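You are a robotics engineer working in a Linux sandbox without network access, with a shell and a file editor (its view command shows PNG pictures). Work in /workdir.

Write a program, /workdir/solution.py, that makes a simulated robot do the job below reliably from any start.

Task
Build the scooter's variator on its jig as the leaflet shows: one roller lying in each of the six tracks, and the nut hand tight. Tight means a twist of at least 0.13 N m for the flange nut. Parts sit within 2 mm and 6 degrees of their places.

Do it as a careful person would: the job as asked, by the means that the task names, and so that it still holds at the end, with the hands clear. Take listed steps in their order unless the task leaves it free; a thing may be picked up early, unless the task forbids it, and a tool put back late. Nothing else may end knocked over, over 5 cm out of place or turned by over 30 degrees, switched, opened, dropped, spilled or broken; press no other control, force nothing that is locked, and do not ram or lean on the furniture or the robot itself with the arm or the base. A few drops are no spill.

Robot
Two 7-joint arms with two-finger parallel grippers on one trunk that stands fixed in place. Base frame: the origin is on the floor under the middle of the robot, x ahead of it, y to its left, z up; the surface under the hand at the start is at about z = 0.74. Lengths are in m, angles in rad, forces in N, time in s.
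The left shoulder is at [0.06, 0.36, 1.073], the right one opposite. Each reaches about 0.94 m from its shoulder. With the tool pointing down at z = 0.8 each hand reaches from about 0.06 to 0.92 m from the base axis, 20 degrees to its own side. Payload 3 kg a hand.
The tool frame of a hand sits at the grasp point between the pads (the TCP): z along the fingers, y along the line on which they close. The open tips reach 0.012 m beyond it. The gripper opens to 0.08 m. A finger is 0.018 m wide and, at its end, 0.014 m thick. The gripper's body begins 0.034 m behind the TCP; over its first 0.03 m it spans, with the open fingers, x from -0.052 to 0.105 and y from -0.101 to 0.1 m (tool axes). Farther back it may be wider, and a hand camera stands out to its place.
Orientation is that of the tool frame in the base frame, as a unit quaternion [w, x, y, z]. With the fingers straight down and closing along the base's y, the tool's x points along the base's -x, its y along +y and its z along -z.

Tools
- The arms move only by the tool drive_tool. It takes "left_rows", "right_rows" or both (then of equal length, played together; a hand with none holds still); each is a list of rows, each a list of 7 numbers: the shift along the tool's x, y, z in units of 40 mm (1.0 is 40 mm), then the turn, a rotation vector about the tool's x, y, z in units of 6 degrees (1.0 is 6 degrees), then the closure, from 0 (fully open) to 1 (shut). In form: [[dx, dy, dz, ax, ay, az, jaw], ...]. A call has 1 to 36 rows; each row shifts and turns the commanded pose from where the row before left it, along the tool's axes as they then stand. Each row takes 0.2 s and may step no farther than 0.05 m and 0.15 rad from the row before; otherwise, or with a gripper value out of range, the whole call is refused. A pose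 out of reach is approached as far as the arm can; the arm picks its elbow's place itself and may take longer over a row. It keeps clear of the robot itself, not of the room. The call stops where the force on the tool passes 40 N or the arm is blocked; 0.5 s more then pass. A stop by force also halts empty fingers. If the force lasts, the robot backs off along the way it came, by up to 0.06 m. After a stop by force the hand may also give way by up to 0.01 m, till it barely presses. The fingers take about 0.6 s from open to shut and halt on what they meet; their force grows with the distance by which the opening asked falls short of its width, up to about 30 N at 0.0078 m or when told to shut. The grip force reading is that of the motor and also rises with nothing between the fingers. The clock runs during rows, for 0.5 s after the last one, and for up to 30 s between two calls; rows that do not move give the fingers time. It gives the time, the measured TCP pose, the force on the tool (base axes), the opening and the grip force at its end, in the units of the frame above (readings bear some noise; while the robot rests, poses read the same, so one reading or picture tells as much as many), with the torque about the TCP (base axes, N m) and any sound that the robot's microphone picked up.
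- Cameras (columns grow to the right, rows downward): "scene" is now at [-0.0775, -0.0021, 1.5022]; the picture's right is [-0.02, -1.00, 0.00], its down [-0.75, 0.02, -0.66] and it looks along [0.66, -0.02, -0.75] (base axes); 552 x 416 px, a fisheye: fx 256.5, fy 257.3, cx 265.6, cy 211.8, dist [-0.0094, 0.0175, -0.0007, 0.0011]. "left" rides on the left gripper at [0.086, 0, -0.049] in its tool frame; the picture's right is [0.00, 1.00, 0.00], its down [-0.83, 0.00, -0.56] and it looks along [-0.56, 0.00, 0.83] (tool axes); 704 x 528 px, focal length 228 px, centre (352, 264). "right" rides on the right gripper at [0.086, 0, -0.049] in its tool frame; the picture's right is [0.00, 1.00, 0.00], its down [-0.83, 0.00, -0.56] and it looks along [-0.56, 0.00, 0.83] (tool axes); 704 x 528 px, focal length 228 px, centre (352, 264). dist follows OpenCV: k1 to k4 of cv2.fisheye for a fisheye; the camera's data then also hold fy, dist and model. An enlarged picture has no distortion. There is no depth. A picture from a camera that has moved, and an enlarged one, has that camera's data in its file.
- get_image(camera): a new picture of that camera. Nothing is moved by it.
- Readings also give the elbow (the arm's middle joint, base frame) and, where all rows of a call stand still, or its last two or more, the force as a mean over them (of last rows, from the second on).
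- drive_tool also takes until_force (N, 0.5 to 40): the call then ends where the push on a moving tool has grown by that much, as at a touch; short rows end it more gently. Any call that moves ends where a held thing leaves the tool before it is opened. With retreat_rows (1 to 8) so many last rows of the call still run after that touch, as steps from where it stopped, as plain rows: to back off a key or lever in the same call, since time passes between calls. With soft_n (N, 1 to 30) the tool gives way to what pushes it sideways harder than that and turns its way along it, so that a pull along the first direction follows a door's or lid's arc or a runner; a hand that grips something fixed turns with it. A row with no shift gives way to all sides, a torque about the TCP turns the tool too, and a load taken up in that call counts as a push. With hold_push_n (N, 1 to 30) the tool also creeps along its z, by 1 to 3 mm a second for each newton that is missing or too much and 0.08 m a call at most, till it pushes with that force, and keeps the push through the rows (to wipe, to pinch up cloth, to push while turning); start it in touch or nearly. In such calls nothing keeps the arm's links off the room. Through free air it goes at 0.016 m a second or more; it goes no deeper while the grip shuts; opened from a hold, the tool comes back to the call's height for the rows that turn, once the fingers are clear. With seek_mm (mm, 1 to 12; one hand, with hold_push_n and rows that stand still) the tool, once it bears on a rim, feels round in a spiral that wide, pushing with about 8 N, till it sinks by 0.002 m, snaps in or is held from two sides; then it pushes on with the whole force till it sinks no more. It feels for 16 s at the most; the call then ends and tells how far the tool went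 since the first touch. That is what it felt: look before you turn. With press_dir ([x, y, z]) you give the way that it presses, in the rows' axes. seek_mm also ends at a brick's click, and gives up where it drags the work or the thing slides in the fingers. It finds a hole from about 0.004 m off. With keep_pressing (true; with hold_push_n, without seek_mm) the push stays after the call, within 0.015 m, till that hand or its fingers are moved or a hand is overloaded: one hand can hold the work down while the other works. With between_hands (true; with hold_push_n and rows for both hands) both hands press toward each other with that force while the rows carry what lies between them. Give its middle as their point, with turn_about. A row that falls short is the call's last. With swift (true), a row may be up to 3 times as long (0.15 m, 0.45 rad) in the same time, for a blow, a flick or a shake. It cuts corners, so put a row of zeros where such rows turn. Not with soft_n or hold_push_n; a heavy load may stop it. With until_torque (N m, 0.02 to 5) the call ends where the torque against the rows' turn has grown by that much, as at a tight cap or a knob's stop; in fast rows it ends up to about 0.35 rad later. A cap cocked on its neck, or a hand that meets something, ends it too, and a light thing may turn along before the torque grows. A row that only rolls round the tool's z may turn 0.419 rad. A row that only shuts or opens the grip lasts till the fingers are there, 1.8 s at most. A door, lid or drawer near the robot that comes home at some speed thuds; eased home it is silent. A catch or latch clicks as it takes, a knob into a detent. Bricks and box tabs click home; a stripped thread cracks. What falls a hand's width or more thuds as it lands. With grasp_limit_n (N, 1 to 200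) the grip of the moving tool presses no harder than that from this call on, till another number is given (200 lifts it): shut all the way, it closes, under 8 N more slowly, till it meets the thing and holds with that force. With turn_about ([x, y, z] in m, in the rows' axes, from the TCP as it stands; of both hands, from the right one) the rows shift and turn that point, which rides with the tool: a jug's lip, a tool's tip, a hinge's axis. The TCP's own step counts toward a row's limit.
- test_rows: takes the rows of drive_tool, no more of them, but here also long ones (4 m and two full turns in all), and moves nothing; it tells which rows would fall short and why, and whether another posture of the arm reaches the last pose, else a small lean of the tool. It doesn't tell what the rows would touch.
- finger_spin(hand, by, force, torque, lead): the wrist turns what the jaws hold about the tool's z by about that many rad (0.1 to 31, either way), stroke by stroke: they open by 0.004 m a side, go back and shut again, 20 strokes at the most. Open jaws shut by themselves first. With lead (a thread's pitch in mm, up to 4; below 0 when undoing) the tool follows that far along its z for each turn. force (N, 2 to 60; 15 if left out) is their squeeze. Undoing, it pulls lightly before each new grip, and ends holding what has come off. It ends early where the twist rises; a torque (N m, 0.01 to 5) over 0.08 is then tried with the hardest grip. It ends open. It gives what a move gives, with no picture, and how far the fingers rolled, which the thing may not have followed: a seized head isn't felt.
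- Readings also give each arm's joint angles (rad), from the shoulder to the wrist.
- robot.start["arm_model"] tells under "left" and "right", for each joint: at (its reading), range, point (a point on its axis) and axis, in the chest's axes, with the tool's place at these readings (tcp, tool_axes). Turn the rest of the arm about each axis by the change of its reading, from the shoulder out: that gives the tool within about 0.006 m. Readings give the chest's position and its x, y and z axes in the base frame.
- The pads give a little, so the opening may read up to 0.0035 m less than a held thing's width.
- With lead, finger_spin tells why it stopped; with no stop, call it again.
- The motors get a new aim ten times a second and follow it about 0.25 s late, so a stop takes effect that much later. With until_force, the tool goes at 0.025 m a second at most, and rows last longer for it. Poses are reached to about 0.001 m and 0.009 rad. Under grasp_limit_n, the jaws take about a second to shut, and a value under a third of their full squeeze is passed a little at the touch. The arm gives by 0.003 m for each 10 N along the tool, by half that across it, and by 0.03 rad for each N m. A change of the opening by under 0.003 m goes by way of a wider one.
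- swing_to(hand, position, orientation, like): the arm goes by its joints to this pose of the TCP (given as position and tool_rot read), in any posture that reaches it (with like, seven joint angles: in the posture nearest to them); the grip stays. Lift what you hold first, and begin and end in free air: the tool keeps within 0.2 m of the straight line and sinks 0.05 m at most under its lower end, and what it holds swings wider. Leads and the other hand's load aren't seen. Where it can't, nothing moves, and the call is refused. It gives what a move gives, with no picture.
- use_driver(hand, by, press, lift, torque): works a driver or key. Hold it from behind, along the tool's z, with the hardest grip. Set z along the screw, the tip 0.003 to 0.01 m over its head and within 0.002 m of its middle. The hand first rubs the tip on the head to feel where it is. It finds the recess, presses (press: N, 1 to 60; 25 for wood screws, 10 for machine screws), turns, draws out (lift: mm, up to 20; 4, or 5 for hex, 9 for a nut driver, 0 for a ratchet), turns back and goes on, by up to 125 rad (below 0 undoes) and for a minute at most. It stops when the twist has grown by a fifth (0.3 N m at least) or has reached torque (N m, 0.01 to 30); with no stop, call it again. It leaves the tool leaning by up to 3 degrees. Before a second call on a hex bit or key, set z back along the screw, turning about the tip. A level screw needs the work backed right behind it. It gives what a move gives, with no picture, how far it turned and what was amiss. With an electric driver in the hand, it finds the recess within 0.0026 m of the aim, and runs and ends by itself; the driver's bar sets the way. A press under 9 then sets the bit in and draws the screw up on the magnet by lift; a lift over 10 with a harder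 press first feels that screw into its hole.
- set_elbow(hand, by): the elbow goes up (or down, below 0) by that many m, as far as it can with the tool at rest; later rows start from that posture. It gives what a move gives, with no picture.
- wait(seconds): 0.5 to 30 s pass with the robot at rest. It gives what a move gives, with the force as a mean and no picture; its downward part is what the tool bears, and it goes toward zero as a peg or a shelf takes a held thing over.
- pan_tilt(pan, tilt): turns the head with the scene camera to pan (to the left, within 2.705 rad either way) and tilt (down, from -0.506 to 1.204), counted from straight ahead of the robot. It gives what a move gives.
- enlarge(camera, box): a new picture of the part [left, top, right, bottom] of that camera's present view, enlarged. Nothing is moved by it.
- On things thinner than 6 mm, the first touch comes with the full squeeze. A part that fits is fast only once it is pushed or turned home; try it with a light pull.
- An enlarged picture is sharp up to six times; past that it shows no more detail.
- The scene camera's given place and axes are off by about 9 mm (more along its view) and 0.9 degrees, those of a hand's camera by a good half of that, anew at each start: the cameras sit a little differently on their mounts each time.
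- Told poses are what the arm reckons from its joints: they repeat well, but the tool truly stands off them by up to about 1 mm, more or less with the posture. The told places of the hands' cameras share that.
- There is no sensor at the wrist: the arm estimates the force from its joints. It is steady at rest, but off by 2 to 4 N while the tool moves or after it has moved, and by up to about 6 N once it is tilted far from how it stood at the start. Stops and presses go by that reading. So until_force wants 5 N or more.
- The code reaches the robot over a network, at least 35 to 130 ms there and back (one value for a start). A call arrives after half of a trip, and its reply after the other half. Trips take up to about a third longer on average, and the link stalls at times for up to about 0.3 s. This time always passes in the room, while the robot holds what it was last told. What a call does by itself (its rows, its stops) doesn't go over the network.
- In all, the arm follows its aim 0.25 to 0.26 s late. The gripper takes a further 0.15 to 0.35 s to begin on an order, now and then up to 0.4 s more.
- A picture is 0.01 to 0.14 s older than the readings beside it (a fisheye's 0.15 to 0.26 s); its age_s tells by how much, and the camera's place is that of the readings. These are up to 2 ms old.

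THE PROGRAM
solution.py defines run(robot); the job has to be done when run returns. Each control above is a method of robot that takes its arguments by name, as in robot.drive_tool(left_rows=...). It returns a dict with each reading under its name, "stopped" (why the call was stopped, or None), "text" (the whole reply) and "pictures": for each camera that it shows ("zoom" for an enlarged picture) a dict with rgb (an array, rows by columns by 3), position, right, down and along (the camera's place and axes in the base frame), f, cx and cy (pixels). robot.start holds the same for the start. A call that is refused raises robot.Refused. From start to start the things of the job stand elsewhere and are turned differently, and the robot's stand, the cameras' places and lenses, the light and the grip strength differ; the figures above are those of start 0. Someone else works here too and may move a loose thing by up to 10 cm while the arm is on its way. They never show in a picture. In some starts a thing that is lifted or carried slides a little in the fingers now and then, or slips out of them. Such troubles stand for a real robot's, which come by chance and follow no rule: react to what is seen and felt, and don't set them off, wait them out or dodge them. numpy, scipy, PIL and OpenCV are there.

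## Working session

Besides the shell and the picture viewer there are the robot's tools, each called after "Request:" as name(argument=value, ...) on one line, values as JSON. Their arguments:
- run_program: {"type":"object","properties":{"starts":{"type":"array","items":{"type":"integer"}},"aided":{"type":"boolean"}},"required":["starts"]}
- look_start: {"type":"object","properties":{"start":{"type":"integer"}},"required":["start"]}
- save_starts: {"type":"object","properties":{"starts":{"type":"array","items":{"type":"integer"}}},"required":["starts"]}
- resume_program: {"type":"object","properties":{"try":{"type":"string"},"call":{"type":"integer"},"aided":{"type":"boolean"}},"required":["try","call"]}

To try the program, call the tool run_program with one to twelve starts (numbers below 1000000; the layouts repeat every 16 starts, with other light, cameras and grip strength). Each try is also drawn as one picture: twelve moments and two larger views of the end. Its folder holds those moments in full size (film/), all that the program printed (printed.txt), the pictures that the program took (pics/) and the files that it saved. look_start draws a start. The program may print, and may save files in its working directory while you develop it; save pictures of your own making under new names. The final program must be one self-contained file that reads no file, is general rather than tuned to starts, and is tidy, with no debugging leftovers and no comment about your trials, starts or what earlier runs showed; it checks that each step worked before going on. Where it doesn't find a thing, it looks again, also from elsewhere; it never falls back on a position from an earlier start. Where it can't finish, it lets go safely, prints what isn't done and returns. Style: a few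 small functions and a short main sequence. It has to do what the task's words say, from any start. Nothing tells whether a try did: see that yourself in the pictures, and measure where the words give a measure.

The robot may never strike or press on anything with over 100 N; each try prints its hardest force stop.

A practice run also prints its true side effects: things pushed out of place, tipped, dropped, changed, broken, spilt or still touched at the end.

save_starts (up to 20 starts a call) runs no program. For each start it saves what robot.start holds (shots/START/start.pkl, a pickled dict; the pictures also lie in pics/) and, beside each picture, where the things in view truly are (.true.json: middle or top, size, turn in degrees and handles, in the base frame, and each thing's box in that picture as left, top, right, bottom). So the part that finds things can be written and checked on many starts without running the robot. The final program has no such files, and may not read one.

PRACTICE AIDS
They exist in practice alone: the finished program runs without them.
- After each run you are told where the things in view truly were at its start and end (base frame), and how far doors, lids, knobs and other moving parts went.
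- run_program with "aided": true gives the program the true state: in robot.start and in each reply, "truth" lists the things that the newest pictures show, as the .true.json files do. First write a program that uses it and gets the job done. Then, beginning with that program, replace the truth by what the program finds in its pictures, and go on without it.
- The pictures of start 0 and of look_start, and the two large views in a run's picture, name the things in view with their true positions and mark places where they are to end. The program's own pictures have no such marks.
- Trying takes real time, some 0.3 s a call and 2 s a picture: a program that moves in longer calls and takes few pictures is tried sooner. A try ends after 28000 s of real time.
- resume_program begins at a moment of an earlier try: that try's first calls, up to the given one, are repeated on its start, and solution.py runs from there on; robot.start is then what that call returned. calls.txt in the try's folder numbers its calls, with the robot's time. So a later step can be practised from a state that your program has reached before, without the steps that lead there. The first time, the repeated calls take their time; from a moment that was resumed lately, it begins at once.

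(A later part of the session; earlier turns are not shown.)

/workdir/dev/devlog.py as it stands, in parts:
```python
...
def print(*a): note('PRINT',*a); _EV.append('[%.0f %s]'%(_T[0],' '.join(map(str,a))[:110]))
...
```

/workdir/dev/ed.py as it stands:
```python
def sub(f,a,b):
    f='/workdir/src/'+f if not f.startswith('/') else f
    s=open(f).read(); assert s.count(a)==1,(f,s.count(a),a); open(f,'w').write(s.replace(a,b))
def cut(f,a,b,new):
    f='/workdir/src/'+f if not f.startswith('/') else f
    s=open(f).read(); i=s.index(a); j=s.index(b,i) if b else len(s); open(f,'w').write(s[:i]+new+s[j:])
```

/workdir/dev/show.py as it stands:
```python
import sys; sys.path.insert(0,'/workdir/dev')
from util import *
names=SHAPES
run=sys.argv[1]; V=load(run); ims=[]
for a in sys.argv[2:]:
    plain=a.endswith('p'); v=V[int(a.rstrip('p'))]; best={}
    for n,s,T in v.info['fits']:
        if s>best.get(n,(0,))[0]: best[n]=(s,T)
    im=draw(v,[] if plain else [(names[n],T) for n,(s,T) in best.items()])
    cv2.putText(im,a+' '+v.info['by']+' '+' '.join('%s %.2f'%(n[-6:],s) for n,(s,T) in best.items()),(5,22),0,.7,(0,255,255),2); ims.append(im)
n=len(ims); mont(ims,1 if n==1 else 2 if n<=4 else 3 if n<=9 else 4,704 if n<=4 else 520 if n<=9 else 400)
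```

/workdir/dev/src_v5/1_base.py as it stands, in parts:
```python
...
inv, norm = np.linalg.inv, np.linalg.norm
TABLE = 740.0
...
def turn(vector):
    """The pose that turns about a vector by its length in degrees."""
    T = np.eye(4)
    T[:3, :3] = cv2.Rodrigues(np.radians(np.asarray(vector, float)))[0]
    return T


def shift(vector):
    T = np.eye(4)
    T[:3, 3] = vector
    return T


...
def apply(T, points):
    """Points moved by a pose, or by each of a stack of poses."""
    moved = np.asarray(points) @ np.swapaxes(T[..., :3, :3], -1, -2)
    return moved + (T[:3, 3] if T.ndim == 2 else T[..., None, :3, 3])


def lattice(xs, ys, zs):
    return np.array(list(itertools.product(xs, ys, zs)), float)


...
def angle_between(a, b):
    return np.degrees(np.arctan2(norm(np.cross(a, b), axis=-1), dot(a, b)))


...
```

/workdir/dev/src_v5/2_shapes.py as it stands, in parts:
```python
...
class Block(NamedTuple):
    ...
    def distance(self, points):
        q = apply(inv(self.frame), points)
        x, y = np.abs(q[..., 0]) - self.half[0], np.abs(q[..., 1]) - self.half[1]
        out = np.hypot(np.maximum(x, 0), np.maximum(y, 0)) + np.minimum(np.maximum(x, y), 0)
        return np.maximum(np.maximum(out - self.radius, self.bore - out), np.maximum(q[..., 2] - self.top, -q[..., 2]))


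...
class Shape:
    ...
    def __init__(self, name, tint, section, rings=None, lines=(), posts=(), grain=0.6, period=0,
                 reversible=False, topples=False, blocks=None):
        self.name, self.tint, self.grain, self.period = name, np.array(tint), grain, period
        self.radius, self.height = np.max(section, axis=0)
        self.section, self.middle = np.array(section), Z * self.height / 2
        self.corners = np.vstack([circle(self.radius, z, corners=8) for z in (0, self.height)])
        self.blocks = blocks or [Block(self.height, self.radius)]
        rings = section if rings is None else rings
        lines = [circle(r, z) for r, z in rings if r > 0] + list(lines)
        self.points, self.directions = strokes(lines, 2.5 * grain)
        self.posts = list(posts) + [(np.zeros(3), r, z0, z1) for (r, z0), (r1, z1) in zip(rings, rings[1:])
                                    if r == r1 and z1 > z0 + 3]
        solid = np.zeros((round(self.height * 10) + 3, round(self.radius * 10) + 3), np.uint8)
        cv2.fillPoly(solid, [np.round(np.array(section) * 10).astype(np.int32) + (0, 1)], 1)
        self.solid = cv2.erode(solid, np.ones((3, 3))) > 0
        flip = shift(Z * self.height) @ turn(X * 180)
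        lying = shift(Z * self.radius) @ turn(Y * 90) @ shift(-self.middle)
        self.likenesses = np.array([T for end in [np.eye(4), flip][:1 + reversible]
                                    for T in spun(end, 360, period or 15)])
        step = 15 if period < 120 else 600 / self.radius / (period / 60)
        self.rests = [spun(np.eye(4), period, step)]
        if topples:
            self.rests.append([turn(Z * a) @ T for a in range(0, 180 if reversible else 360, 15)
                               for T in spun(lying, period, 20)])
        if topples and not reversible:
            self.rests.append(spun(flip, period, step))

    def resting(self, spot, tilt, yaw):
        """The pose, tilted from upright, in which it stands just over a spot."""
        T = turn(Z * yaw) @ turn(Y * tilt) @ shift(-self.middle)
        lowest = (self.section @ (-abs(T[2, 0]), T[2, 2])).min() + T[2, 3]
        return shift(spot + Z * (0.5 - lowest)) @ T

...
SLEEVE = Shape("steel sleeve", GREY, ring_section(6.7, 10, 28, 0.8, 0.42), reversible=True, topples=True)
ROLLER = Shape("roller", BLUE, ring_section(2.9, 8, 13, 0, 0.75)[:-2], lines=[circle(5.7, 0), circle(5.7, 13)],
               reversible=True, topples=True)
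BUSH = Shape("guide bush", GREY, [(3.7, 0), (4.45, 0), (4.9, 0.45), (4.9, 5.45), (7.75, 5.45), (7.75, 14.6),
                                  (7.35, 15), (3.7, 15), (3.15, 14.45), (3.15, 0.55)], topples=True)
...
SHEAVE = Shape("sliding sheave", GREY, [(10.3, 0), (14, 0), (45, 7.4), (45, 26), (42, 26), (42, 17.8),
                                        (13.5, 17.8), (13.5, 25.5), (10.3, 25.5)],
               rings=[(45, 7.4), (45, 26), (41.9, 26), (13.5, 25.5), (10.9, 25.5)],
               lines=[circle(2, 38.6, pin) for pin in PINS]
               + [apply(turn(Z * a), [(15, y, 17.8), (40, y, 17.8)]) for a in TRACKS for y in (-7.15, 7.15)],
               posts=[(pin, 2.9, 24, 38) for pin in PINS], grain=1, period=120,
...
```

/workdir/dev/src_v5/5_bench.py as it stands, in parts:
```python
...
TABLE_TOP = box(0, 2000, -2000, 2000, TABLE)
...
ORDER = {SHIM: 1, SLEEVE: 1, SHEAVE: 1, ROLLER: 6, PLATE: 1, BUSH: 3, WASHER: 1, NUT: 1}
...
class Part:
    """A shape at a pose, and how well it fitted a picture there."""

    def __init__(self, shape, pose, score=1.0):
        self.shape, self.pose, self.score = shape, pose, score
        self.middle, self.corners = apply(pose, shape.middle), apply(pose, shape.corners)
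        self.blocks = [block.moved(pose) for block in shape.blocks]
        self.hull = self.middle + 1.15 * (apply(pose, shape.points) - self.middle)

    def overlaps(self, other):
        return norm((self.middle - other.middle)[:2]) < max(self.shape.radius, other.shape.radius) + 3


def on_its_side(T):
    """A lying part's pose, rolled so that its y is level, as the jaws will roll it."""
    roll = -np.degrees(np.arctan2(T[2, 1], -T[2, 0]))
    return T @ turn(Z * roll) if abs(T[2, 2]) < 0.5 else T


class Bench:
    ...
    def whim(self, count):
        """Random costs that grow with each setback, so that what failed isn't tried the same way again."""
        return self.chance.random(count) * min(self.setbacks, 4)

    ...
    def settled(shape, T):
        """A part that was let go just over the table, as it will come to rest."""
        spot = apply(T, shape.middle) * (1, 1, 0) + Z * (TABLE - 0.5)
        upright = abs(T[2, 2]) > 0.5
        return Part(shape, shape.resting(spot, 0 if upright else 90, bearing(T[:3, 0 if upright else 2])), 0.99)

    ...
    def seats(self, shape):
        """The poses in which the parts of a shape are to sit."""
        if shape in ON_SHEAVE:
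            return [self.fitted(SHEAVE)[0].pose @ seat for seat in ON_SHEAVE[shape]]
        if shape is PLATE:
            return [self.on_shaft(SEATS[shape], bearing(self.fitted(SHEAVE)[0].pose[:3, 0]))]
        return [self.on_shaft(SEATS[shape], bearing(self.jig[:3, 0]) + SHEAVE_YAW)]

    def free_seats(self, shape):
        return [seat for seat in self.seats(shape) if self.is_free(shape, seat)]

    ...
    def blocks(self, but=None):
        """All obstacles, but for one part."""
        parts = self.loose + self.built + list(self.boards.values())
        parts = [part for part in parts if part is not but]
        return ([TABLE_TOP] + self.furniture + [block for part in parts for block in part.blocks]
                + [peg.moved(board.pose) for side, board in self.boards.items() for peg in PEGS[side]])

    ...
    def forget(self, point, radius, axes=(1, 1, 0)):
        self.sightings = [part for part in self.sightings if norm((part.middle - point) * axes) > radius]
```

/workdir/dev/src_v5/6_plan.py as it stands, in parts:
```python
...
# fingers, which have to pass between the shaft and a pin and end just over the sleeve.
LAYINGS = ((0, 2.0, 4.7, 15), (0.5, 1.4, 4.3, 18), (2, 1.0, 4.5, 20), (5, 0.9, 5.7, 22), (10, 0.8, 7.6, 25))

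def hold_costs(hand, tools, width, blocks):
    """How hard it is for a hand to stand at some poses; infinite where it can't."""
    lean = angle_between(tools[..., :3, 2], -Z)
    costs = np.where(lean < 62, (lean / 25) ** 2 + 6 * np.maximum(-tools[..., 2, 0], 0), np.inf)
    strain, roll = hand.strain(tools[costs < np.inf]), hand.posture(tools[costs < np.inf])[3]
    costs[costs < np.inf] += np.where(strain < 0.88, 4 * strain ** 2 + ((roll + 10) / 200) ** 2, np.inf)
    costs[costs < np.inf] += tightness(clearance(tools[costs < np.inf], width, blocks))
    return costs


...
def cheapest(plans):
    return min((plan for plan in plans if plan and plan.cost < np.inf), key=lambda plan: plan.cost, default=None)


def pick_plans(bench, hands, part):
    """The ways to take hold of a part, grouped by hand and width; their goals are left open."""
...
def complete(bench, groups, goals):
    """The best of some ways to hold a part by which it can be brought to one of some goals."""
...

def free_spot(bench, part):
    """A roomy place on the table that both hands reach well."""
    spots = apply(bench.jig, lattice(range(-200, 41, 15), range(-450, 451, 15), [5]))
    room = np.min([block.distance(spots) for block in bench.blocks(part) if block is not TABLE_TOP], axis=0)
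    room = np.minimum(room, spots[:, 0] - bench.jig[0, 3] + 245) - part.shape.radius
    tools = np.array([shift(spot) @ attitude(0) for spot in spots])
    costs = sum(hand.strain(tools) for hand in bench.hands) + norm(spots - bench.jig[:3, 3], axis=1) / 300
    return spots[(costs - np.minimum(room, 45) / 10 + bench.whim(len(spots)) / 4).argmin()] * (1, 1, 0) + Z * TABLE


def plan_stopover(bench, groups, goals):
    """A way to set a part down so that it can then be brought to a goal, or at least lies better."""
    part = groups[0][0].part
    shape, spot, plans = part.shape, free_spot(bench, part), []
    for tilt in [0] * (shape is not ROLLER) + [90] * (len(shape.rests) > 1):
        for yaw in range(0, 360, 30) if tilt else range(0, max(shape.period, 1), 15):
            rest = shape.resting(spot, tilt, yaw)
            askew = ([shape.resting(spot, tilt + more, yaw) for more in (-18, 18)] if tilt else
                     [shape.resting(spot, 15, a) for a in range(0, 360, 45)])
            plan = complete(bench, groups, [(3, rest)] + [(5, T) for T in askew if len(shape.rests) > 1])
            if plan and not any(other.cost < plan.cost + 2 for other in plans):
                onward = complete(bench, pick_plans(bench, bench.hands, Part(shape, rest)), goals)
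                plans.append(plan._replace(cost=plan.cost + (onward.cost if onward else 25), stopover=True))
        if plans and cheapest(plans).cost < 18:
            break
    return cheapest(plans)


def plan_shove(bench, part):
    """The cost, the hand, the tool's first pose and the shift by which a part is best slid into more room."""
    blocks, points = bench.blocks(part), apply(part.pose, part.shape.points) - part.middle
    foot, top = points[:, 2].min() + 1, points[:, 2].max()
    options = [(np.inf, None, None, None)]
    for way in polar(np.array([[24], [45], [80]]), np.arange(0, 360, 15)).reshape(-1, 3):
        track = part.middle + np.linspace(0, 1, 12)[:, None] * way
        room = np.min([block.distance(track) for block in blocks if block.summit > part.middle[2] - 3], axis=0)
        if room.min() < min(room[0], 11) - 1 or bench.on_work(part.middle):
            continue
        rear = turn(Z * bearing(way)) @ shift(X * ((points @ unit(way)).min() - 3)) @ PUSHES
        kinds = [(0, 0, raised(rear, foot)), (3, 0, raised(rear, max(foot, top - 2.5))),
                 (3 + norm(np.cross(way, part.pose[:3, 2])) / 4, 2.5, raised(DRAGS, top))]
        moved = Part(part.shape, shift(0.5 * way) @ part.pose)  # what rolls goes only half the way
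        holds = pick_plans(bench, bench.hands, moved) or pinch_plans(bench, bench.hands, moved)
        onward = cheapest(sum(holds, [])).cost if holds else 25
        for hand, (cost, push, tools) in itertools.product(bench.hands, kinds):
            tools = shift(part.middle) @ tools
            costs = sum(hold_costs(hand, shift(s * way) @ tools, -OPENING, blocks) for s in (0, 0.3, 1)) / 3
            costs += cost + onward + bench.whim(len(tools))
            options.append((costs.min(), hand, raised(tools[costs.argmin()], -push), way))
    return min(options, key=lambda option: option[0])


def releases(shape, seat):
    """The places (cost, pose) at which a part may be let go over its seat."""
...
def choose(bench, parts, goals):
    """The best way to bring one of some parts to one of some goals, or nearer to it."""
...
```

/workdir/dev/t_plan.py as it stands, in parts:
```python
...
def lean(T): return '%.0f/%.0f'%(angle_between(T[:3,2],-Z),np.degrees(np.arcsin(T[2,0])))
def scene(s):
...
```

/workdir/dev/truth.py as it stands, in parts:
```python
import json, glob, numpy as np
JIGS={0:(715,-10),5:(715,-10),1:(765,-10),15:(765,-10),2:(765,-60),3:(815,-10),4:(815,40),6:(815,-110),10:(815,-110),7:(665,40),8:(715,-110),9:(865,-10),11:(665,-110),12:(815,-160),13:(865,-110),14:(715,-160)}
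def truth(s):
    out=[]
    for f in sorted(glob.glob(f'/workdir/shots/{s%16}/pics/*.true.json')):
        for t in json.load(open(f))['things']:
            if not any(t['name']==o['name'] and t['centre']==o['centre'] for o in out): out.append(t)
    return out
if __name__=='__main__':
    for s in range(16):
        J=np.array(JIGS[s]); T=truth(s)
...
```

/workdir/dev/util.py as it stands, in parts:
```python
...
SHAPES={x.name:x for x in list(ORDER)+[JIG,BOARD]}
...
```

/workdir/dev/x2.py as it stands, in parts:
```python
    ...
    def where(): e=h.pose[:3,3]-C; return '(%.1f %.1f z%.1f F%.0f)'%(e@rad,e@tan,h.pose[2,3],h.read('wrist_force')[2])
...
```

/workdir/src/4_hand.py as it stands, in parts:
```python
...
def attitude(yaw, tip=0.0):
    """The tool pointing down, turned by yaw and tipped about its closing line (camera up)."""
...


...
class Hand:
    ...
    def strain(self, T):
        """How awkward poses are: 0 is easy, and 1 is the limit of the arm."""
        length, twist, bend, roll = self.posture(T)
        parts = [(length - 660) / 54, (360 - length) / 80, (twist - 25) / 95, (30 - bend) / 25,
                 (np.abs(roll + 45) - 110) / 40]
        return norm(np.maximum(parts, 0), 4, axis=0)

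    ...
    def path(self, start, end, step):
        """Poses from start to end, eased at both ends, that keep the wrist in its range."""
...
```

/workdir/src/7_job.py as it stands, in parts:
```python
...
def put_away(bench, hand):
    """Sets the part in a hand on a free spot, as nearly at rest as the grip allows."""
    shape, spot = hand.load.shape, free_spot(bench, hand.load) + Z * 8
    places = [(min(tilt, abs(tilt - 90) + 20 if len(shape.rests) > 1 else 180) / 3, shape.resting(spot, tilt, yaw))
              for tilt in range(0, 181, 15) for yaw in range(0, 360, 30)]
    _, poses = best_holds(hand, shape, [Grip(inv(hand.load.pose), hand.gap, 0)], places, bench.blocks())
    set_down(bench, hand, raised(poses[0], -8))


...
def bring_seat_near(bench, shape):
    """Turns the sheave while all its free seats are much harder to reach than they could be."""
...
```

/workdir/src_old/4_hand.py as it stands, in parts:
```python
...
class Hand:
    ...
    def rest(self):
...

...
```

```bash
cd /workdir && python3 - <<'E'
import sys; sys.path.insert(0,'dev')
from ed import *
sub('4_hand.py',"""        parts = [(length - 660) / 54, (360 - length) / 80, (twist - 25) / 95, (30 - bend) / 25,
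                 (np.abs(roll + 45) - 110) / 40]""","""        parts = [(length - 660) / 56, (360 - length) / 70, (twist - 25) / 84, (30 - bend) / 22,
                 (np.abs(roll + 45) - 110) / 35]""")
sub('6_plan.py',"np.where(strain < 0.88, 4 * strain ** 2 + ((roll + 10) / 200) ** 2, np.inf)","np.where(strain < 1, 3 * (strain ** 2 + strain ** 8) + ((roll + 10) / 200) ** 2, np.inf)")
sub('6_plan.py',", (5, 0.9, 5.7, 22), (10, 0.8, 7.6, 25))",", (5, 0.9, 5.7, 22))")
E
for s in 114 116; do echo == $s; awk '/CHECK ramp plate True/{f=1} f' runs/036_start$s/log.txt | grep -E "PICK|CHOOSE|CHECK|TURNED|PRINT|SHOVE|inspect [a-zN]" | sed 's/np.float64//; s/array//' | cut -c1-200 | head -48; done
```

```text
== 114
1112.2 c629  CHECK ramp plate True missing 0 [([0.6, -0.3, 83.1], 1.0)] strays []
1112.2 c629  CHOOSE cpu 1.41 ('right', (1.2), ([ 695.87, -289.26,  759.54]), False)
1125.3 c632  inspect guide bush 0.81 [ 695.73 -288.51  752.56] ax[-0.  0.  1.] yaw -0.4 moved [-0.15  0.76  0.52]
1125.3 c632  PICK guide bush right cost 1.25 w 15.50 lean 0 tip -0 -> lean 0 tip -0 goal [751.19 -90.77 814.37] ax[-0.  0.  1.] yaw 34.8 held [ 0.  0. 12.] gz 81.9
1155.7 c647  CHECK guide bush True missing 2 [([-13.5, -30.3, 82.4], 1.0)] strays []
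1155.7 c647  CHOOSE cpu 0.69 ('right', (2.1), ([ 739.93, -185.54,  747.6 ]), False)
1161.9 c649  inspect guide bush 0.72 [ 739.95 -185.27  740.58] ax[ 0. -0.  1.] yaw -0.6 moved [0.03 0.26 0.48]
1161.9 c649  PICK guide bush right cost 2.11 w 15.50 lean 0 tip -0 -> lean 0 tip 0 goal [744.56 -33.76 814.22] ax[-0.  0.  1.] yaw 82.2 held [ 4.5  0.  12. ] gz 81.7
1182.8 c663  CHECK guide bush True missing 1 [([-14.1, -29.7, 82.3], 1.0), ([-20.2, 25.9, 83.0], 1.0)] strays []
1182.8 c663  CHOOSE cpu 0.28 ('right', (3.1), ([ 544.24, -395.15,  747.61]), False)
1188.6 c665  inspect guide bush 0.74 [ 543.56 -395.05  740.8 ] ax[0. 0. 1.] yaw -0.2 moved [-0.68  0.11  0.68]
1188.6 c665  PICK guide bush right cost 3.10 w 15.50 lean 10 tip 10 -> lean 10 tip 10 goal [797.52 -56.5  814.21] ax[-0.  0.  1.] yaw -174.2 held [-0.91  0.   12.63] gz 81.7
1193.0 c667  PRINT Setback: something is in the way of the fingers at the guide bush.
1204.3 c675  CHECK guide bush False missing 1 [([-14.1, -29.7, 82.3], 1.0), ([-20.2, 25.9, 83.0], 1.0)] strays []
1204.3 c675  CHOOSE cpu 2.97 ('right', (34.8), ([ 577.88, -438.58,  747.83]), True)
1214.3 c677  inspect guide bush 0.63 [ 572.92 -432.98  748.06] ax[ 0.64 -0.77 -0.  ] yaw 130.1 moved [-0.14 -0.14  0.2 ]
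1214.3 c677  PICK guide bush right cost 8.53 w 16.50 lean 15 tip 15 -> lean 15 tip 15 goal [628.65   6.61 748.25] ax[-0.5  -0.87  0.  ] yaw -120.0 held [-4.5 -0.   9. ] gz 8.2
1231.0 c686  CHOOSE cpu 5.53 ('right', (27.3), ([624.9 ,   0.11, 747.75]), True)
1242.4 c688  inspect guide bush 0.79 [628.89   5.82 748.11] ax[-0.51 -0.86  0.  ] yaw -120.4 moved [ 0.2  -0.76  0.36]
1242.4 c688  PICK guide bush right cost 0.80 w 15.50 lean 0 tip 0 -> lean 0 tip -0 goal [631.37 -26.14 748.25] ax[-0.87 -0.5   0.  ] yaw -33.4 held [-2.5  0.   7.5] gz 8.2
1257.4 c697  CHOOSE cpu 6.51 ('right', (27.4), ([624.87, -29.89, 747.75]), True)
1265.6 c699  inspect guide bush 0.82 [631.58 -26.56 747.94] ax[-0.87 -0.5   0.  ] yaw -150.0 moved [ 0.22 -0.43  0.2 ]
1265.6 c699  PICK guide bush right cost 2.08 w 15.50 lean 0 tip 0 -> lean 0 tip -0 goal [628.61 -38.39 748.25] ax[-0.5  -0.87  0.  ] yaw -3.4 held [-6.5  0.   7.5] gz 8.2
1281.0 c708  CHOOSE cpu 4.39 ('left', (28.1), ([624.86, -44.89, 747.75]), True)
1295.9 c711  inspect guide bush 0.67 [629.22 -38.14 748.1 ] ax[-0.5  -0.86  0.  ] yaw -120.2 moved [0.59 0.27 0.35]
1295.9 c711  PICK guide bush left cost 2.68 w 15.50 lean 15 tip 15 -> lean 15 tip 15 goal [628.61 -38.39 748.25] ax[-0.5  -0.87  0.  ] yaw -120.0 held [-0.15  0.    8.66] gz 8.2
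1309.8 c720  CHOOSE cpu 4.82 ('right', (28.2), ([624.86, -44.89, 747.75]), True)
1324.7 c723  inspect guide bush 0.82 [628.29 -38.84 747.94] ax[-0.5  -0.87  0.  ] yaw -119.9 moved [-0.3  -0.46  0.2 ]
1324.7 c723  PICK guide bush right cost 2.29 w 15.50 lean 0 tip 0 -> lean 0 tip -0 goal [613.65   6.62 748.25] ax[-0.5  -0.87  0.  ] yaw -3.4 held [-6.5  0.   7.5] gz 8.2
1339.4 c732  CHOOSE cpu 5.78 ('right', (26.3), ([609.9 ,   0.13, 747.75]), True)
1346.9 c734  inspect guide bush 0.80 [613.7    7.38 748.02] ax[-0.5  -0.87  0.  ] yaw -119.8 moved [0.07 0.75 0.28]
1346.9 c734  PICK guide bush right cost 0.93 w 15.50 lean 0 tip 0 -> lean 0 tip -0 goal [613.61 -38.38 748.25] ax[-0.5  -0.87  0.  ] yaw -3.4 held [-2.   0.   7.5] gz 8.2
1361.4 c743  CHOOSE cpu 5.17 ('right', (29.0), ([609.86, -44.87, 747.75]), True)
1368.3 c745  inspect guide bush 0.78 [613.79 -38.18 747.96] ax[-0.5  -0.86  0.  ] yaw -120.2 moved [0.15 0.21 0.22]
1368.3 c745  PICK guide bush right cost 1.10 w 15.50 lean 0 tip 0 -> lean 0 tip -0 goal [631.35 -41.14 748.25] ax[-0.87 -0.5   0.  ] yaw -33.4 held [-2.   0.   7.5] gz 8.2
1383.4 c754  PRINT Setback: the guide bush could not be brought into a good grip.
1406.7 c763  CHECK guide bush False missing 1 [([-14.2, -29.5, 82.2], 1.0), ([-20.4, 26.1, 82.9], 1.0)] strays []
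1406.7 c763  CHOOSE cpu 6.52 ('left', (23.9), ([625.43, -45.18, 747.87]), True)
1428.3 c766  inspect guide bush 0.68 [631.97 -41.43 747.88] ax[-0.87 -0.5   0.  ] yaw -150.2 moved [0.04 0.02 0.02]
1428.3 c766  PICK guide bush left cost 14.95 w 15.50 lean 45 tip 45 -> lean 31 tip -30 goal [624.83 -72.95 741.65] ax[-0.   -0.26  0.97] yaw -74.5 held [ 0.  0. 12.] gz 8.9
1445.7 c775  CHOOSE cpu 0.59 ('right', (3.8), ([624.83, -74.89, 747.5 ]), False)
1456.2 c778  inspect guide bush 0.69 [624.15 -71.77 740.87] ax[-0. -0.  1.] yaw -0.2 moved [-0.69  3.11  0.87]
1456.2 c778  PICK guide bush right cost 3.59 w 15.50 lean 10 tip 10 -> lean 10 tip 10 goal [797.39 -56.28 814.14] ax[-0. -0.  1.] yaw -174.2 held [-5.41  0.   12.63] gz 81.6
1492.2 c800  CHECK guide bush True missing 0 [([-14.2, -30.0, 82.2], 1.0), ([-20.0, 25.6, 83.0], 1.0), ([31.1, 2.7, 83.1], 1.0)] strays []
1511.8 c808  TURNED 55.60 now 179.51
1511.8 c808  CHOOSE cpu 0.13 ('right', (2.9), ([609.19, 178.62, 763.27]), False)
1516.0 c810  inspect bright washer 0.73 [609.86 178.53 762.08] ax[-0.  0.  1.] yaw 0.4 moved [ 0.67 -0.09  0.07]
1516.0 c810  PICK bright washer right cost 2.90 w 22 lean 10 tip 10 -> lean 10 tip 10 goal [764.85 -60.   835.  ] ax[0. 0. 1.] yaw 167.0 held [1.92 0.   7.96] gz 96.2
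== 116
1795.5 c1049 CHECK ramp plate True missing 0 [([0.6, 0.5, 82.7], 1.0)] strays []
1795.5 c1049 CHOOSE cpu 0.83 ('left', (5.2), ([ 710.53, -117.68,  759.55]), False)
1806.0 c1051 inspect guide bush 0.74 [ 711.52 -117.5   752.61] ax[ 0. -0.  1.] yaw -1.4 moved [1.   0.17 0.56]
1806.0 c1051 PICK guide bush left cost 5.28 w 15.50 lean 10 tip 10 -> lean 10 tip 10 goal [795.78  67.75 813.99] ax[-0. -0.  1.] yaw 172.1 held [ 1.09  0.   12.63] gz 81.5
1829.5 c1065 CHECK guide bush True missing 2 [([-20.6, 27.5, 83.0], 1.0)] strays []
1847.8 c1073 TURNED -30.00 now 97.24
1847.8 c1073 CHOOSE cpu 3.31 ('right', (33.8), ([789.95, -59.53, 747.78]), True)
1868.3 c1077 inspect guide bush 0.61 [788.92 -47.37 747.8 ] ax[ 0.14 -0.99  0.01] yaw -82.1 moved [0.   4.73 0.12]
1868.3 c1077 PICK guide bush right cost 15.20 w 16.50 lean 15 tip -0 -> lean 17 tip -17 goal [678.33  46.37 752.38] ax[-0.48 -0.82 -0.31] yaw 100.9 held [-6.5  0.  11.5] gz 10.1
1886.1 c1086 CHOOSE cpu 5.77 ('right', (20.7), ([674.76,  40.2 , 747.75]), False)
1893.5 c1088 inspect guide bush 0.56 [667.19  30.2  746.57] ax[0.6  0.8  0.05] yaw 53.3 moved [-3.09 -4.   -0.8 ]
1893.5 c1088 CHOOSE cpu 5.01 ('left', (29.5), ([671.67,  36.2 , 746.95]), True)
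1909.2 c1091 inspect guide bush 0.81 [668.1   30.79 747.95] ax[0.59 0.81 0.  ] yaw 54.2 moved [0.82 0.67 1.01]
1909.2 c1091 PICK guide bush left cost 0.95 w 15.50 lean 0 tip 0 -> lean 0 tip -0 goal [681.26  36.45 748.25] ax[-0.87  0.5   0.  ] yaw -93.4 held [-2.5  0.   7.5] gz 8.2
1925.6 c1100 CHOOSE cpu 5.93 ('right', (21.3), ([674.76,  40.2 , 747.75]), False)
1942.6 c1103 inspect guide bush 0.72 [681.53  35.39 747.72] ax[-0.87  0.5   0.02] yaw 150.0 moved [ 0.27 -1.06  0.1 ]
1942.6 c1103 PICK guide bush right cost 20.26 w 15.50 lean 51 tip 51 -> lean 38 tip -38 goal [789.4   21.21 814.15] ax[-0.  0.  1.] yaw -7.8 held [-0.61  0.   12.48] gz 81.7
1986.3 c1134 CHECK guide bush True missing 1 [([-5.4, 33.4, 83.1], 1.0), ([-27.3, -21.0, 82.7], 1.0)] strays []
2011.5 c1143 TURNED -60.00 now 41.09
2034.0 c1151 TURNED -60.00 now -19.25
2034.0 c1151 CHOOSE cpu 1.40 ('right', (45.0), ([ 595.05, -256.46,  747.6 ]), True)
2049.6 c1155 inspect guide bush 0.74 [ 595.29 -256.47  755.69] ax[-0. -0. -1.] yaw 0.0 moved [ 0.23 -0.01  0.59]
2049.6 c1155 PICK guide bush right cost 14.13 w 15.50 lean 45 tip 45 -> lean 27 tip -27 goal [667.63  40.2  752.38] ax[ 0.95  0.   -0.31] yaw 180.0 held [-2.35  0.    7.85] gz 10.1
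2066.4 c1164 CHOOSE cpu 4.04 ('left', (28.8), ([674.76,  40.2 , 747.75]), True)
2080.2 c1167 inspect guide bush 0.71 [665.09  38.43 747.94] ax[ 1.    0.01 -0.  ] yaw -179.3 moved [-2.17 -1.67  0.17]
2080.2 c1167 PICK guide bush left cost 0.81 w 15.50 lean 0 tip 0 -> lean 0 tip -0 goal [668.26  43.95 748.25] ax[ 0.87 -0.5   0.  ] yaw -30.0 held [2.5 0.  7.5] gz 8.2
2094.2 c1176 CHOOSE cpu 4.28 ('left', (25.0), ([674.76,  40.2 , 747.75]), True)
2100.1 c1178 inspect guide bush 0.68 [669.02  43.96 747.89] ax[ 0.86 -0.5   0.01] yaw -30.1 moved [ 0.74 -0.01  0.2 ]
2100.1 c1178 PICK guide bush left cost 1.13 w 15.50 lean 1 tip -1 -> lean 0 tip -0 goal [678.51  46.69 748.25] ax[-0.5  -0.87  0.  ] yaw -120.0 held [4.  0.  7.5] gz 8.2
2116.4 c1187 CHOOSE cpu 4.65 ('right', (20.7), ([674.76,  40.2 , 747.75]), False)
2131.3 c1190 inspect guide bush 0.70 [676.96  44.93 747.67] ax[-0.5  -0.87 -0.01] yaw 60.1 moved [-1.54 -1.76 -0.13]
2131.3 c1190 PICK guide bush right cost 21.41 w 15.50 lean 30 tip -30 -> lean 60 tip 60 goal [790.64  19.34 814.31] ax[-0.  0.  1.] yaw -94.2 held [-7.22  0.   12.82] gz 81.8
2158.7 c1204 CHECK guide bush True missing 0 [([32.6, -10.6, 83.3], 1.0), ([-5.0, 34.5, 83.0], 1.0), ([-26.4, -21.2, 82.9], 1.0)] strays []
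2176.9 c1212 TURNED -38.26 now -59.29
2176.9 c1212 CHOOSE cpu 0.06 ('left', (3.6), ([679.72, 285.6 , 763.2 ]), False)
2189.7 c1216 inspect bright washer 0.59 [679.5  285.23 762.13] ax[ 0. -0.  1.] yaw 1.2 moved [-0.21 -0.37  0.18]
2189.7 c1216 PICK bright washer left cost 3.66 w 22 lean 20 tip 20 -> lean 20 tip 20 goal [814.76  40.26 835.  ] ax[0. 0. 1.] yaw -178.0 held [-4.85  0.    8.46] gz 96.2
2215.2 c1228 CHECK bright washer True missing 0 [([0.4, -0.5, 90.3], 1.0)] strays []
2215.2 c1228 CHOOSE cpu 0.09 ('left', (3.8), ([609.48, -10.99, 747.09]), False)
2218.2 c1230 inspect flange nut 0.65 [609.91 -12.09 740.09] ax[-0. -0.  1.] yaw 29.6 moved [ 0.44 -1.11  0.  ]
2218.2 c1230 PICK flange nut left cost 3.76 w 19 lean 20 tip 20 -> lean 20 tip 20 goal [814.76  40.26 838.  ] ax[0. 0. 1.] yaw -178.0 held [-5.62  0.   10.57] gz 105.0
2243.2 c1242 CHECK flange nut True missing 0 [([0.6, -0.5, 105.9], 1.0)] strays []
```

```bash
cd /workdir && cat dev/t_plan.py; cat dev/t_drag3.py; grep -n "c66[5-7]" runs/036_start114/log.txt | cut -c1-250
```

```text
import sys; sys.path.insert(0,'/workdir/dev')
import time; t0=time.time()
from util import *
from truth import *
from multiprocessing import Pool
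print('import',time.time()-t0,{k.name:len(v) for k,v in GRIPS.items()})
class R: start={f'{s}_{k}':v for s in ('left','right') for k,v in (('position',[.4,0,1]),('tool_rot',[0,0,1,0]))}
def lean(T): return '%.0f/%.0f'%(angle_between(T[:3,2],-Z),np.degrees(np.arcsin(T[2,0])))
def scene(s):
    f=f'/tmp/scene{s}.pkl'
    B=Bench([Hand(R,'right'),Hand(R,'left')]); names={x.name:x for x in list(ORDER)+[BOARD]}
    try: J,bo,si=pickle.load(open(f,'rb'))
    except Exception:
        V,J=tiles(s); J=raised(J['right'],740-J['right'][2,3]); B.set_jig(J)
        wide=[v for v in V if 1/v.scale(v.info['point'])>0.7]
        for v in wide: B.find_board(v,1 if v.info['side']=='left' else -1)
        rc=B.recognise; B.recognise=lambda v,*a:(lambda p:(p.score>.66 and p.shape.period==120 and B.sightings.append(p),p)[1])(rc(v,*a))
        for v in V:
            if v not in wide: B.find_parts(v)
        bo={k:p.pose for k,p in B.boards.items()}; si=[(p.shape.name,p.pose,p.score) for p in B.loose]; pickle.dump((J,bo,si),open(f,'wb'))
    B.set_jig(J); B.boards={k:Part(BOARD,T) for k,T in bo.items()}; B.sightings=[Part(names[n],T,sc) for n,T,sc in si]
    return B
def fake_turn(B,angle):
    sh,=B.fitted(SHEAVE); B.move_built(sh,sh.pose@turn(Z*angle),ROTOR); B.log.append('T%.0f'%angle)
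import util; util.turn_sheave=fake_turn
def one(s):
    B=scene(s); out=['== %d'%s]; B.log=[]
    for shape in [x for x in ORDER for _ in range(ORDER[x])]:
        t0=time.process_time(); line=shape.name.split()[-1][:4]; B.log=[]
        if shape in ON_SHEAVE: bring_seat_near(B,shape); line+=''.join(B.log)
        t1=time.process_time()-t0
        goals=[g for seat in B.free_seats(shape) for g in releases(shape,seat)]
        p=None
        for k in range(4):
            parts=[p for p in B.loose if p.shape is shape]
            if not parts: line+=' none'; break
            p=choose(B,parts,goals)
            if not p: line+=' SHOVE %.0f'%plan_shove(B,parts[0])[0]; B.forget(parts[0].middle,1); break
            line+=' %s%.0f %s>%s'%(p.hand.side[0],p.cost,lean(p.start@p.grip.tool),lean(p.goal@p.grip.tool))+' PINCH'*bool(p.grip.cost==0 and p.grip.width==2*shape.radius+1)
            B.forget(p.part.middle,1)
            if not p.stopover: break
            line+=' STAGE(t%.0f)'%angle_between(p.goal[:3,2],Z); B.sightings.append(B.settled(shape,p.goal))
        g=p.goal if p else goals[0][1]
        seat=min(B.free_seats(shape),key=lambda T:norm(apply(T,shape.middle)-apply(g,shape.middle)))
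        if shape is ROLLER: line+=" up%.1f"%(apply(g,shape.middle)-apply(seat,shape.middle))[2]+(" g%.1f,%.1f"%tuple(apply(inv(p.grip.tool),shape.middle)[[0,2]]) if p else "")
        if shape is SHEAVE: seat=placed(g,seat[:3,3])
        B.built.append(Part(shape,seat)); t=time.process_time()-t0; out+=[line+(' %.0f/%.0fs'%(t1,t) if t>4 else '')]*bool(not p or p.cost>8 or k>0 or shape is ROLLER or B.log)
    h,g,m,l=plan_strokes(B); out.append('strokes %s %d..%d tip %.0f'%(h.side,m,l,np.degrees(np.arcsin(g.tool[2,0]))))
    return ' | '.join(out)
if __name__=='__main__':
    for o in Pool(2).imap(one,[int(a) for a in sys.argv[1:]] or range(16)): print(o,flush=True)
import sys; sys.path.insert(0,'/workdir/dev')
from t_plan import *
B=Bench([Hand(R,'right'),Hand(R,'left')]); B.set_jig(shift((714.69,-9.84,740))@turn(Z*-0.1))
B.boards={-1:Part(BOARD,shift((638.69,-284.64,739.58))@turn(Z*-.3))}; B.built=[Part(SHEAVE,B.on_shaft(49.2,68))]
T=shift((752.5,-222.05,748.4))@turn(Z*116.4)@turn(Y*90); part=Part(ROLLER,on_its_side(T)); print(part.middle-B.jig[:3,3])
blocks, points = B.blocks(part), apply(part.pose, part.shape.points) - part.middle
foot, top = points[:, 2].min() + 1, points[:, 2].max(); h=B.hands[0]
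for a in range(0,360,15):
    way=polar(24,a); track = part.middle + np.linspace(0, 1, 12)[:, None] * way
    room = np.min([block.distance(track) for block in blocks if block.summit > part.middle[2] - 3], axis=0)
    if room.min()<min(room[0],11)-1: continue
    rear = turn(Z * bearing(way)) @ shift(X * ((points @ unit(way)).min() - 3)) @ PUSHES
    for name,tools in (('foot',raised(rear,foot)),('top',raised(rear,top-2.5)),('drag',raised(DRAGS,top))):
        tools=shift(part.middle)@tools
        c=np.min([clearance(shift(s*way)@tools,-OPENING,blocks) for s in (0,.3,1)],axis=0); k=c.argmax()
        pts=apply(tools[k],hand_points(-OPENING)); d=np.array([b.distance(pts) for b in blocks]); i,j=np.unravel_index(d.argmin(),d.shape)
        print(a,'room %.1f %.1f'%(room[0],room.min()),name,'best clearance %.1f'%c[k],lean(tools[k]),'yaw %.0f'%bearing(-tools[k][:3,0]),'block',i,hand_points(-OPENING)[j],'strain %.2f'%h.strain(tools[k]))
1189:1188.6 c665    look 182 right inspect [ 544.24 -395.15  747.61] 32.75
1190:1188.6 c665  inspect guide bush 0.74 [ 543.56 -395.05  740.8 ] ax[0. 0. 1.] yaw -0.2 moved [-0.68  0.11  0.68]
1191:1188.6 c665  PICK guide bush right cost 3.10 w 15.50 lean 10 tip 10 -> lean 10 tip 10 goal [797.52 -56.5  814.21] ax[-0.  0.  1.] yaw -174.2 held [-0.91  0.   12.63] gz 81.7
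1192:1190.6 c666      r travel<pick<pick 4 [ 545.5 -395.1  795.9] err [ 0.68 -0.43  0.01] 0.2 gap 22.6 F [-1.6  0.9 -0.7] Mz -0.15 st 0.00 q 21 -21 36 -3 m-14  
1193:1193.0 c667      r feel<pick<pick 8 [ 544.3 -395.9  768.5] err [-0.52 -1.2   7.61] 0.3 gap 22.6 F [ 0.1 -0.3 -0.7] Mz -0.13 st 0.00 q 19 -24 33 -1 m-13 STOP stopped in row 8 (right hand): the force on the tool changed by as much as was asked; th
1194:1193.0 c667  PRINT Setback: something is in the way of the fingers at the guide bush.
```

```bash
cd /workdir && python3 dev/show.py 036_start114 182 183 184 185 && sed -n 1195,1204p runs/036_start114/log.txt | cut -c1-250
```

```text
1194.2 c668      r set_gap<let_go<clear_hands 1 [ 545.  -394.8  768.4] err [ 0.7  1.1 -0.1] 0.1 gap 29.6 F [-0.6 -0.1 -0.6] Mz -0.07 st 0.00 q 19 -24 33 0 m-13  
1195.7 c669      r let_go<clear_hands<recover 4 [ 544.8 -395.3  812.6] err [ 0.5  0.6 -0.9] 0.1 gap 29.6 F [ 0.4  0.1 -2.6] Mz -0.27 st 0.00 q 22 -19 37 -4 m-13  
1199.3 c670      r travel<scan<recover 9 [ 667.2 -398.7  964.9] err [ 0.62  0.55 -0.89] 0.3 gap 80.0 F [-0.6  0.6 -0.8] Mz -0.13 st 0.00 q 22 -10 66 3 m-3  
1199.3 c671    look 183 right scan [ 689.61 -334.94  740.  ] 220
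1199.3 c671    fit find_board 183 board 0.89 [ 689.87 -335.29  739.53] ax[0. 0. 1.] yaw -0.0
1199.3 c672    look 184 right scan [ 624.56 -395.78  740.  ] 125
1199.3 c673    look 185 right scan [ 774.56 -395.91  740.  ] 125
1199.3 c673  scan -335.90 cpu 0.81 [('bush', 0.76, 578, -439, 748)]
1204.3 c674      r travel<view_work<check_work 14 [760.1 -63.7 891.4] err [-0.4   1.   -0.93] 0.1 gap 44.9 F [ 0.3 -0.2 -1.3] Mz -0.15 st 0.23 q 25 -22 63 10 m-0  
1204.3 c675    look 186 right view_work [764.85 -60.   812.  ] 52
```

View /tmp/m.png

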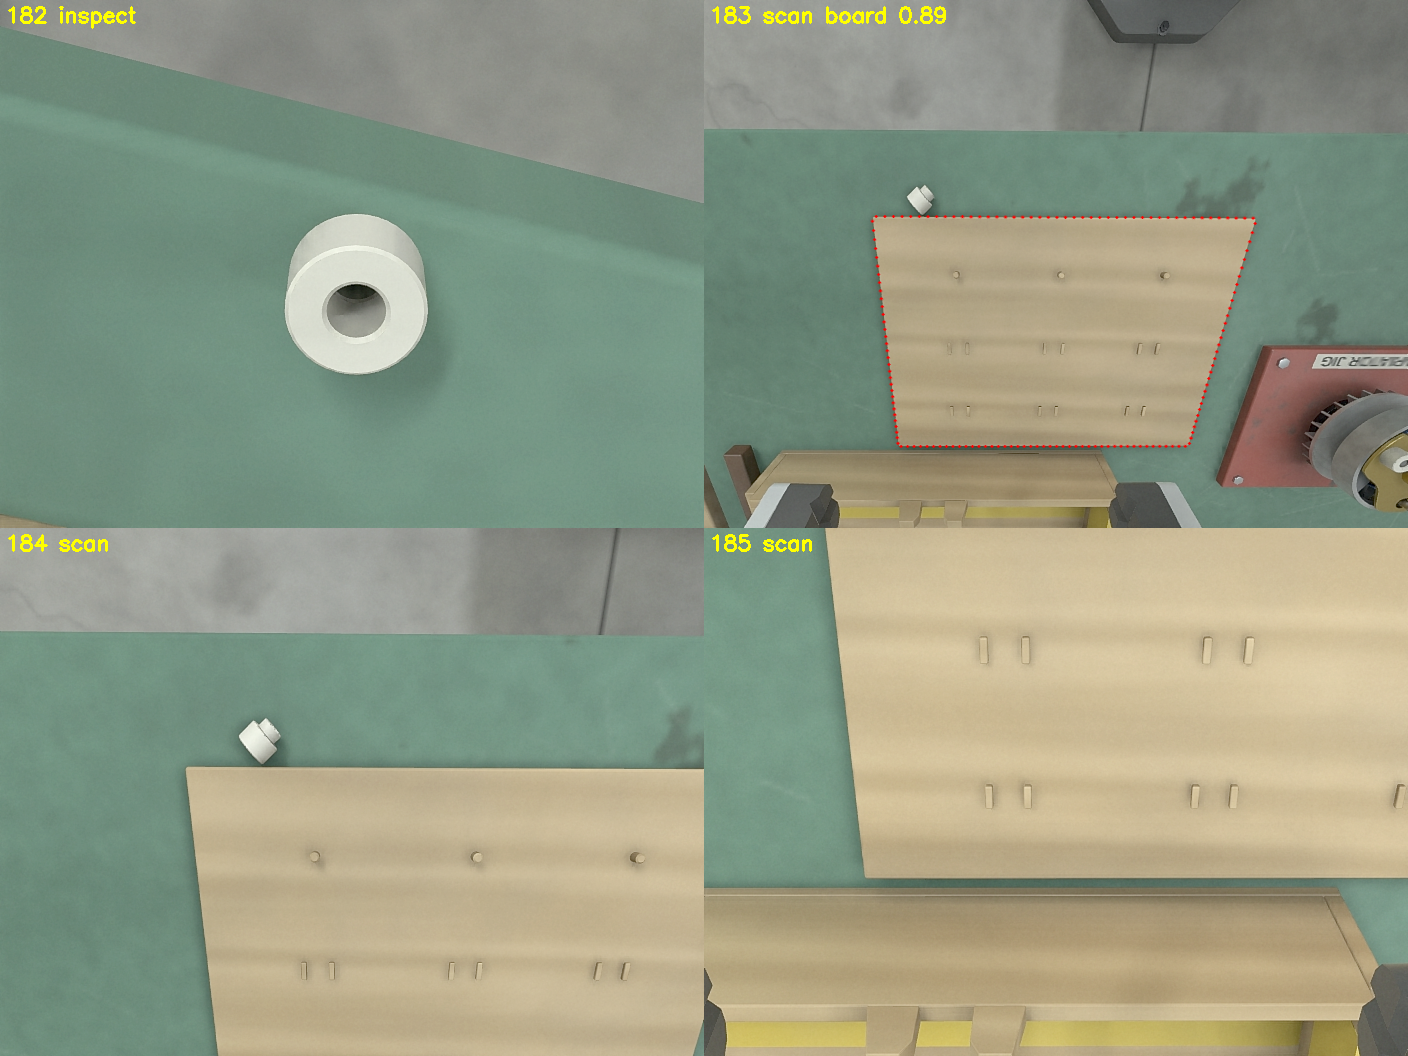

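```bash
cd /workdir && python3 - <<'E'
import sys; sys.path.insert(0,'dev')
from ed import *
sub('5_bench.py','''    """A shape at a pose, and how well it fitted a picture there."""

    def __init__(self, shape, pose, score=1.0):
        self.shape, self.pose, self.score = shape, pose, score
''','''    """A shape at a pose, and how well it fitted a picture there; real: the part that is imagined to lie so."""

    def __init__(self, shape, pose, score=1.0, real=None):
        self.shape, self.pose, self.score, self.real = shape, pose, score, real or self
''')
sub('5_bench.py',"""        parts = [part for part in parts if part is not but]
""","""        parts = [part for part in parts if not but or part is not but.real]
""")
cut('6_plan.py',"def free_spot(","def plan_shove(",'''def free_spot(bench, part):
    """A roomy place on the table, well in from its edge, that both hands reach well."""
    spots = apply(bench.jig, lattice(range(-170, 41, 15), range(-450, 451, 15), [5]))
    room = np.min([block.distance(spots) for block in bench.blocks(part) if block is not TABLE_TOP], axis=0)
    room = np.minimum(room, spots[:, 0] - bench.jig[0, 3] + 205) - part.shape.radius
    tools = np.array([shift(spot) @ attitude(0) for spot in spots])
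    costs = sum(hand.strain(tools) for hand in bench.hands) + norm(spots - bench.jig[:3, 3], axis=1) / 300
    return spots[(costs - np.minimum(room, 45) / 10 + bench.whim(len(spots)) / 4).argmin()] * (1, 1, 0) + Z * TABLE


def drop_offs(shape, spot, tilt, yaw):
    """The places (cost, pose) at which a part may be let go to come to rest so; the first is that rest."""
    askew = [(tilt + more, yaw) for more in (-18, 18)] if tilt else [(15, a) for a in range(0, 360, 45)]
    return [(3, shape.resting(spot, tilt, yaw))] + [(5, shape.resting(spot, *way)) for way in askew if shape.topples]


def plan_stopover(bench, groups, goals):
    """A way to set a part down so that it can then be brought to a goal, stood up, or at least lies better."""
    part = groups[0][0].part
    shape, spot, plans = part.shape, free_spot(bench, part), []
    for tilt in [0] * (shape is not ROLLER) + [90] * shape.topples:
        if tilt and shape is not ROLLER:
            goals = goals + [(cost + 4, T) for cost, T in drop_offs(shape, spot, 0, 0)]
        for yaw in range(0, 360, 30) if tilt else range(0, max(shape.period, 1), 15):
            places = drop_offs(shape, spot, tilt, yaw)
            plan = complete(bench, groups, places)
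            if plan and not any(other.cost < plan.cost + 2 for other in plans):
                onward = complete(bench, pick_plans(bench, bench.hands, Part(shape, places[0][1], real=part)), goals)
                plans.append(plan._replace(cost=plan.cost + (onward.cost if onward else 35), stopover=True))
        if plans and cheapest(plans).cost < 18:
            break
    return cheapest(plans)


''')
sub('6_plan.py',"shift(0.5 * way) @ part.pose)  # what rolls goes only half the way","shift(0.5 * way) @ part.pose, real=part)  # what rolls goes only half the way")
sub('2_shapes.py',"""        self.name, self.tint, self.grain, self.period = name, np.array(tint), grain, period
""","""        self.name, self.tint, self.grain, self.period, self.topples = name, np.array(tint), grain, period, topples
""")
sub('7_job.py',"if len(shape.rests) > 1 else 180","if shape.topples else 180")
E
cat > dev/t_up.py <<'E'
import sys; sys.path.insert(0,'/workdir/dev')
from t_plan import *
def one(a):
    s,shape=a; shape=SHAPES[shape]; rng=np.random.default_rng(s); B=scene(s); B.log=[]
    B.sightings=[p for p in B.sightings if list(ORDER).index(p.shape)>list(ORDER).index(shape)]
    for x in ORDER:
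        if x is shape: break
        yaw=rng.uniform(0,360)
        for seat in B.seats(x): B.built.append(Part(x,seat@turn(Z*yaw) if x is SHEAVE else seat))
    if shape is BUSH:
        for seat in B.seats(BUSH)[:2]: B.built.append(Part(BUSH,seat))
        bring_seat_near(B,shape)
    spot=apply(B.jig,(rng.uniform(-215,-190),rng.uniform(-400,400),0)); tilt=rng.choice([90,90,180] if shape is not SLEEVE else [90])
    B.sightings.append(Part(shape,on_its_side(shape.resting(spot-Z*.5,tilt,rng.uniform(0,360)))))
    goals=[g for seat in B.free_seats(shape) for g in releases(shape,seat)]; line='%d %s t%d %s:'%(s,shape.name,tilt,spot[:2].round()); t0=time.process_time()
    for k in range(6):
        parts=[p for p in B.loose if p.shape is shape]; p=choose(B,parts,goals)
        if not p: line+=' SHOVE'; break
        line+=' %s%.0f %s>%s'%(p.hand.side[0],p.cost,lean(p.start@p.grip.tool),lean(p.goal@p.grip.tool)); B.forget(p.part.middle,1)
        if not p.stopover: break
        line+=' STAGE(t%.0f)'%angle_between(p.goal[:3,2],Z); q=B.settled(shape,p.goal)
        B.sightings.append(Part(shape,shift(rng.normal(size=3)*(2,2,.3))@q.pose))
    return line+' %.0fs'%(time.process_time()-t0)
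if __name__=='__main__':
    for o in Pool(2).imap(one,[(s,n) for n in sys.argv[1:] for s in range(16)]): print(o,flush=True)
E
export OMP_NUM_THREADS=1; time python3 dev/t_up.py "guide bush" "flange nut"
```

```text
import 0.8359849452972412 {'dark shim': 66, 'bright washer': 76, 'steel sleeve': 170, 'sliding sheave': 44, 'ramp plate': 328, 'guide bush': 637, 'flange nut': 400, 'pin': 55, 'roller': 180}
0 guide bush t180 [523.  76.]: SHOVE 1s
1 guide bush t90 [559. 252.]: r19 30/-30>45/45 STAGE(t15) r3 10/10>10/10 8s
2 guide bush t180 [ 568. -309.]: l59 45/45>27/-27 STAGE(t108) l24 0/-0>0/-0 STAGE(t90) r20 30/30>60/-60 13s
3 guide bush t90 [611. -26.]: r20 30/-30>60/60 6s
4 guide bush t90 [610. 281.]: l25 0/-0>0/-0 STAGE(t90) r20 30/-30>60/60 10s
5 guide bush t90 [510. -83.]: l17 30/-30>45/45 STAGE(t15) l1 0/-0>0/-0 2s
6 guide bush t180 [615.  29.]: r43 45/45>27/-27 STAGE(t108) l22 30/30>60/-60 7s
7 guide bush t90 [ 471. -356.]: r28 15/15>1/0 STAGE(t90) l17 45/45>45/-45 11s
8 guide bush t90 [ 510. -159.]: r17 45/45>30/-30 STAGE(t15) r1 0/-0>0/-0 2s
9 guide bush t180 [673. 279.]: SHOVE 0s
10 guide bush t90 [603.  43.]: r21 30/30>60/-60 4s
11 guide bush t90 [ 472. -453.]: r36 15/-15>3/3 STAGE(t72) l25 30/30>60/-60 10s
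12 guide bush t90 [606. -23.]: r19 30/-30>60/60 7s
13 guide bush t180 [674. -18.]: l41 45/45>27/-27 STAGE(t108) r22 30/30>60/-60 6s
14 guide bush t90 [514.  49.]: r24 45/45>33/-32 STAGE(t15) r1 0/-0>0/-0 8s
15 guide bush t90 [554. 166.]: r19 45/45>45/-45 7s
0 flange nut t90 [519.  25.]: r14 30/-30>60/60 1s
1 flange nut t90 [560.  29.]: l15 45/45>45/-45 3s
2 flange nut t90 [ 551. -239.]: l16 45/45>45/-45 2s
3 flange nut t90 [604. 178.]: r17 45/45>45/-45 2s
4 flange nut t90 [604. 337.]: l17 30/30>60/-60 2s
5 flange nut t90 [ 502. -371.]: r18 30/-30>60/60 2s
6 flange nut t90 [607.  34.]: l20 30/30>60/-60 2s
7 flange nut t90 [471. 278.]: r24 0/-0>0/-0 STAGE(t90) r15 45/45>45/-45 4s
8 flange nut t90 [ 510. -424.]: r15 45/45>45/-45 2s
9 flange nut t180 [ 674. -388.]: r55 45/45>27/-27 STAGE(t108) l22 0/-0>0/-0 STAGE(t90) r17 45/45>45/-45 5s
10 flange nut t90 [ 620. -168.]: r16 45/45>45/-45 2s
11 flange nut t180 [454. 249.]: r39 30/-30>42/42 STAGE(t108) r16 30/30>60/-60 4s
12 flange nut t90 [602. 158.]: r21 0/-0>0/-0 STAGE(t90) r16 30/30>60/-60 4s
13 flange nut t90 [650. 219.]: l21 0/-0>0/-0 STAGE(t90) r16 45/45>45/-45 4s
14 flange nut t180 [ 519. -187.]: r29 30/-30>42/42 STAGE(t108) l15 45/45>45/-45 4s
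15 flange nut t90 [559. -44.]: r16 45/45>45/-45 3s
real	1m26.339s
user	2m48.499s
sys	0m0.686s
```

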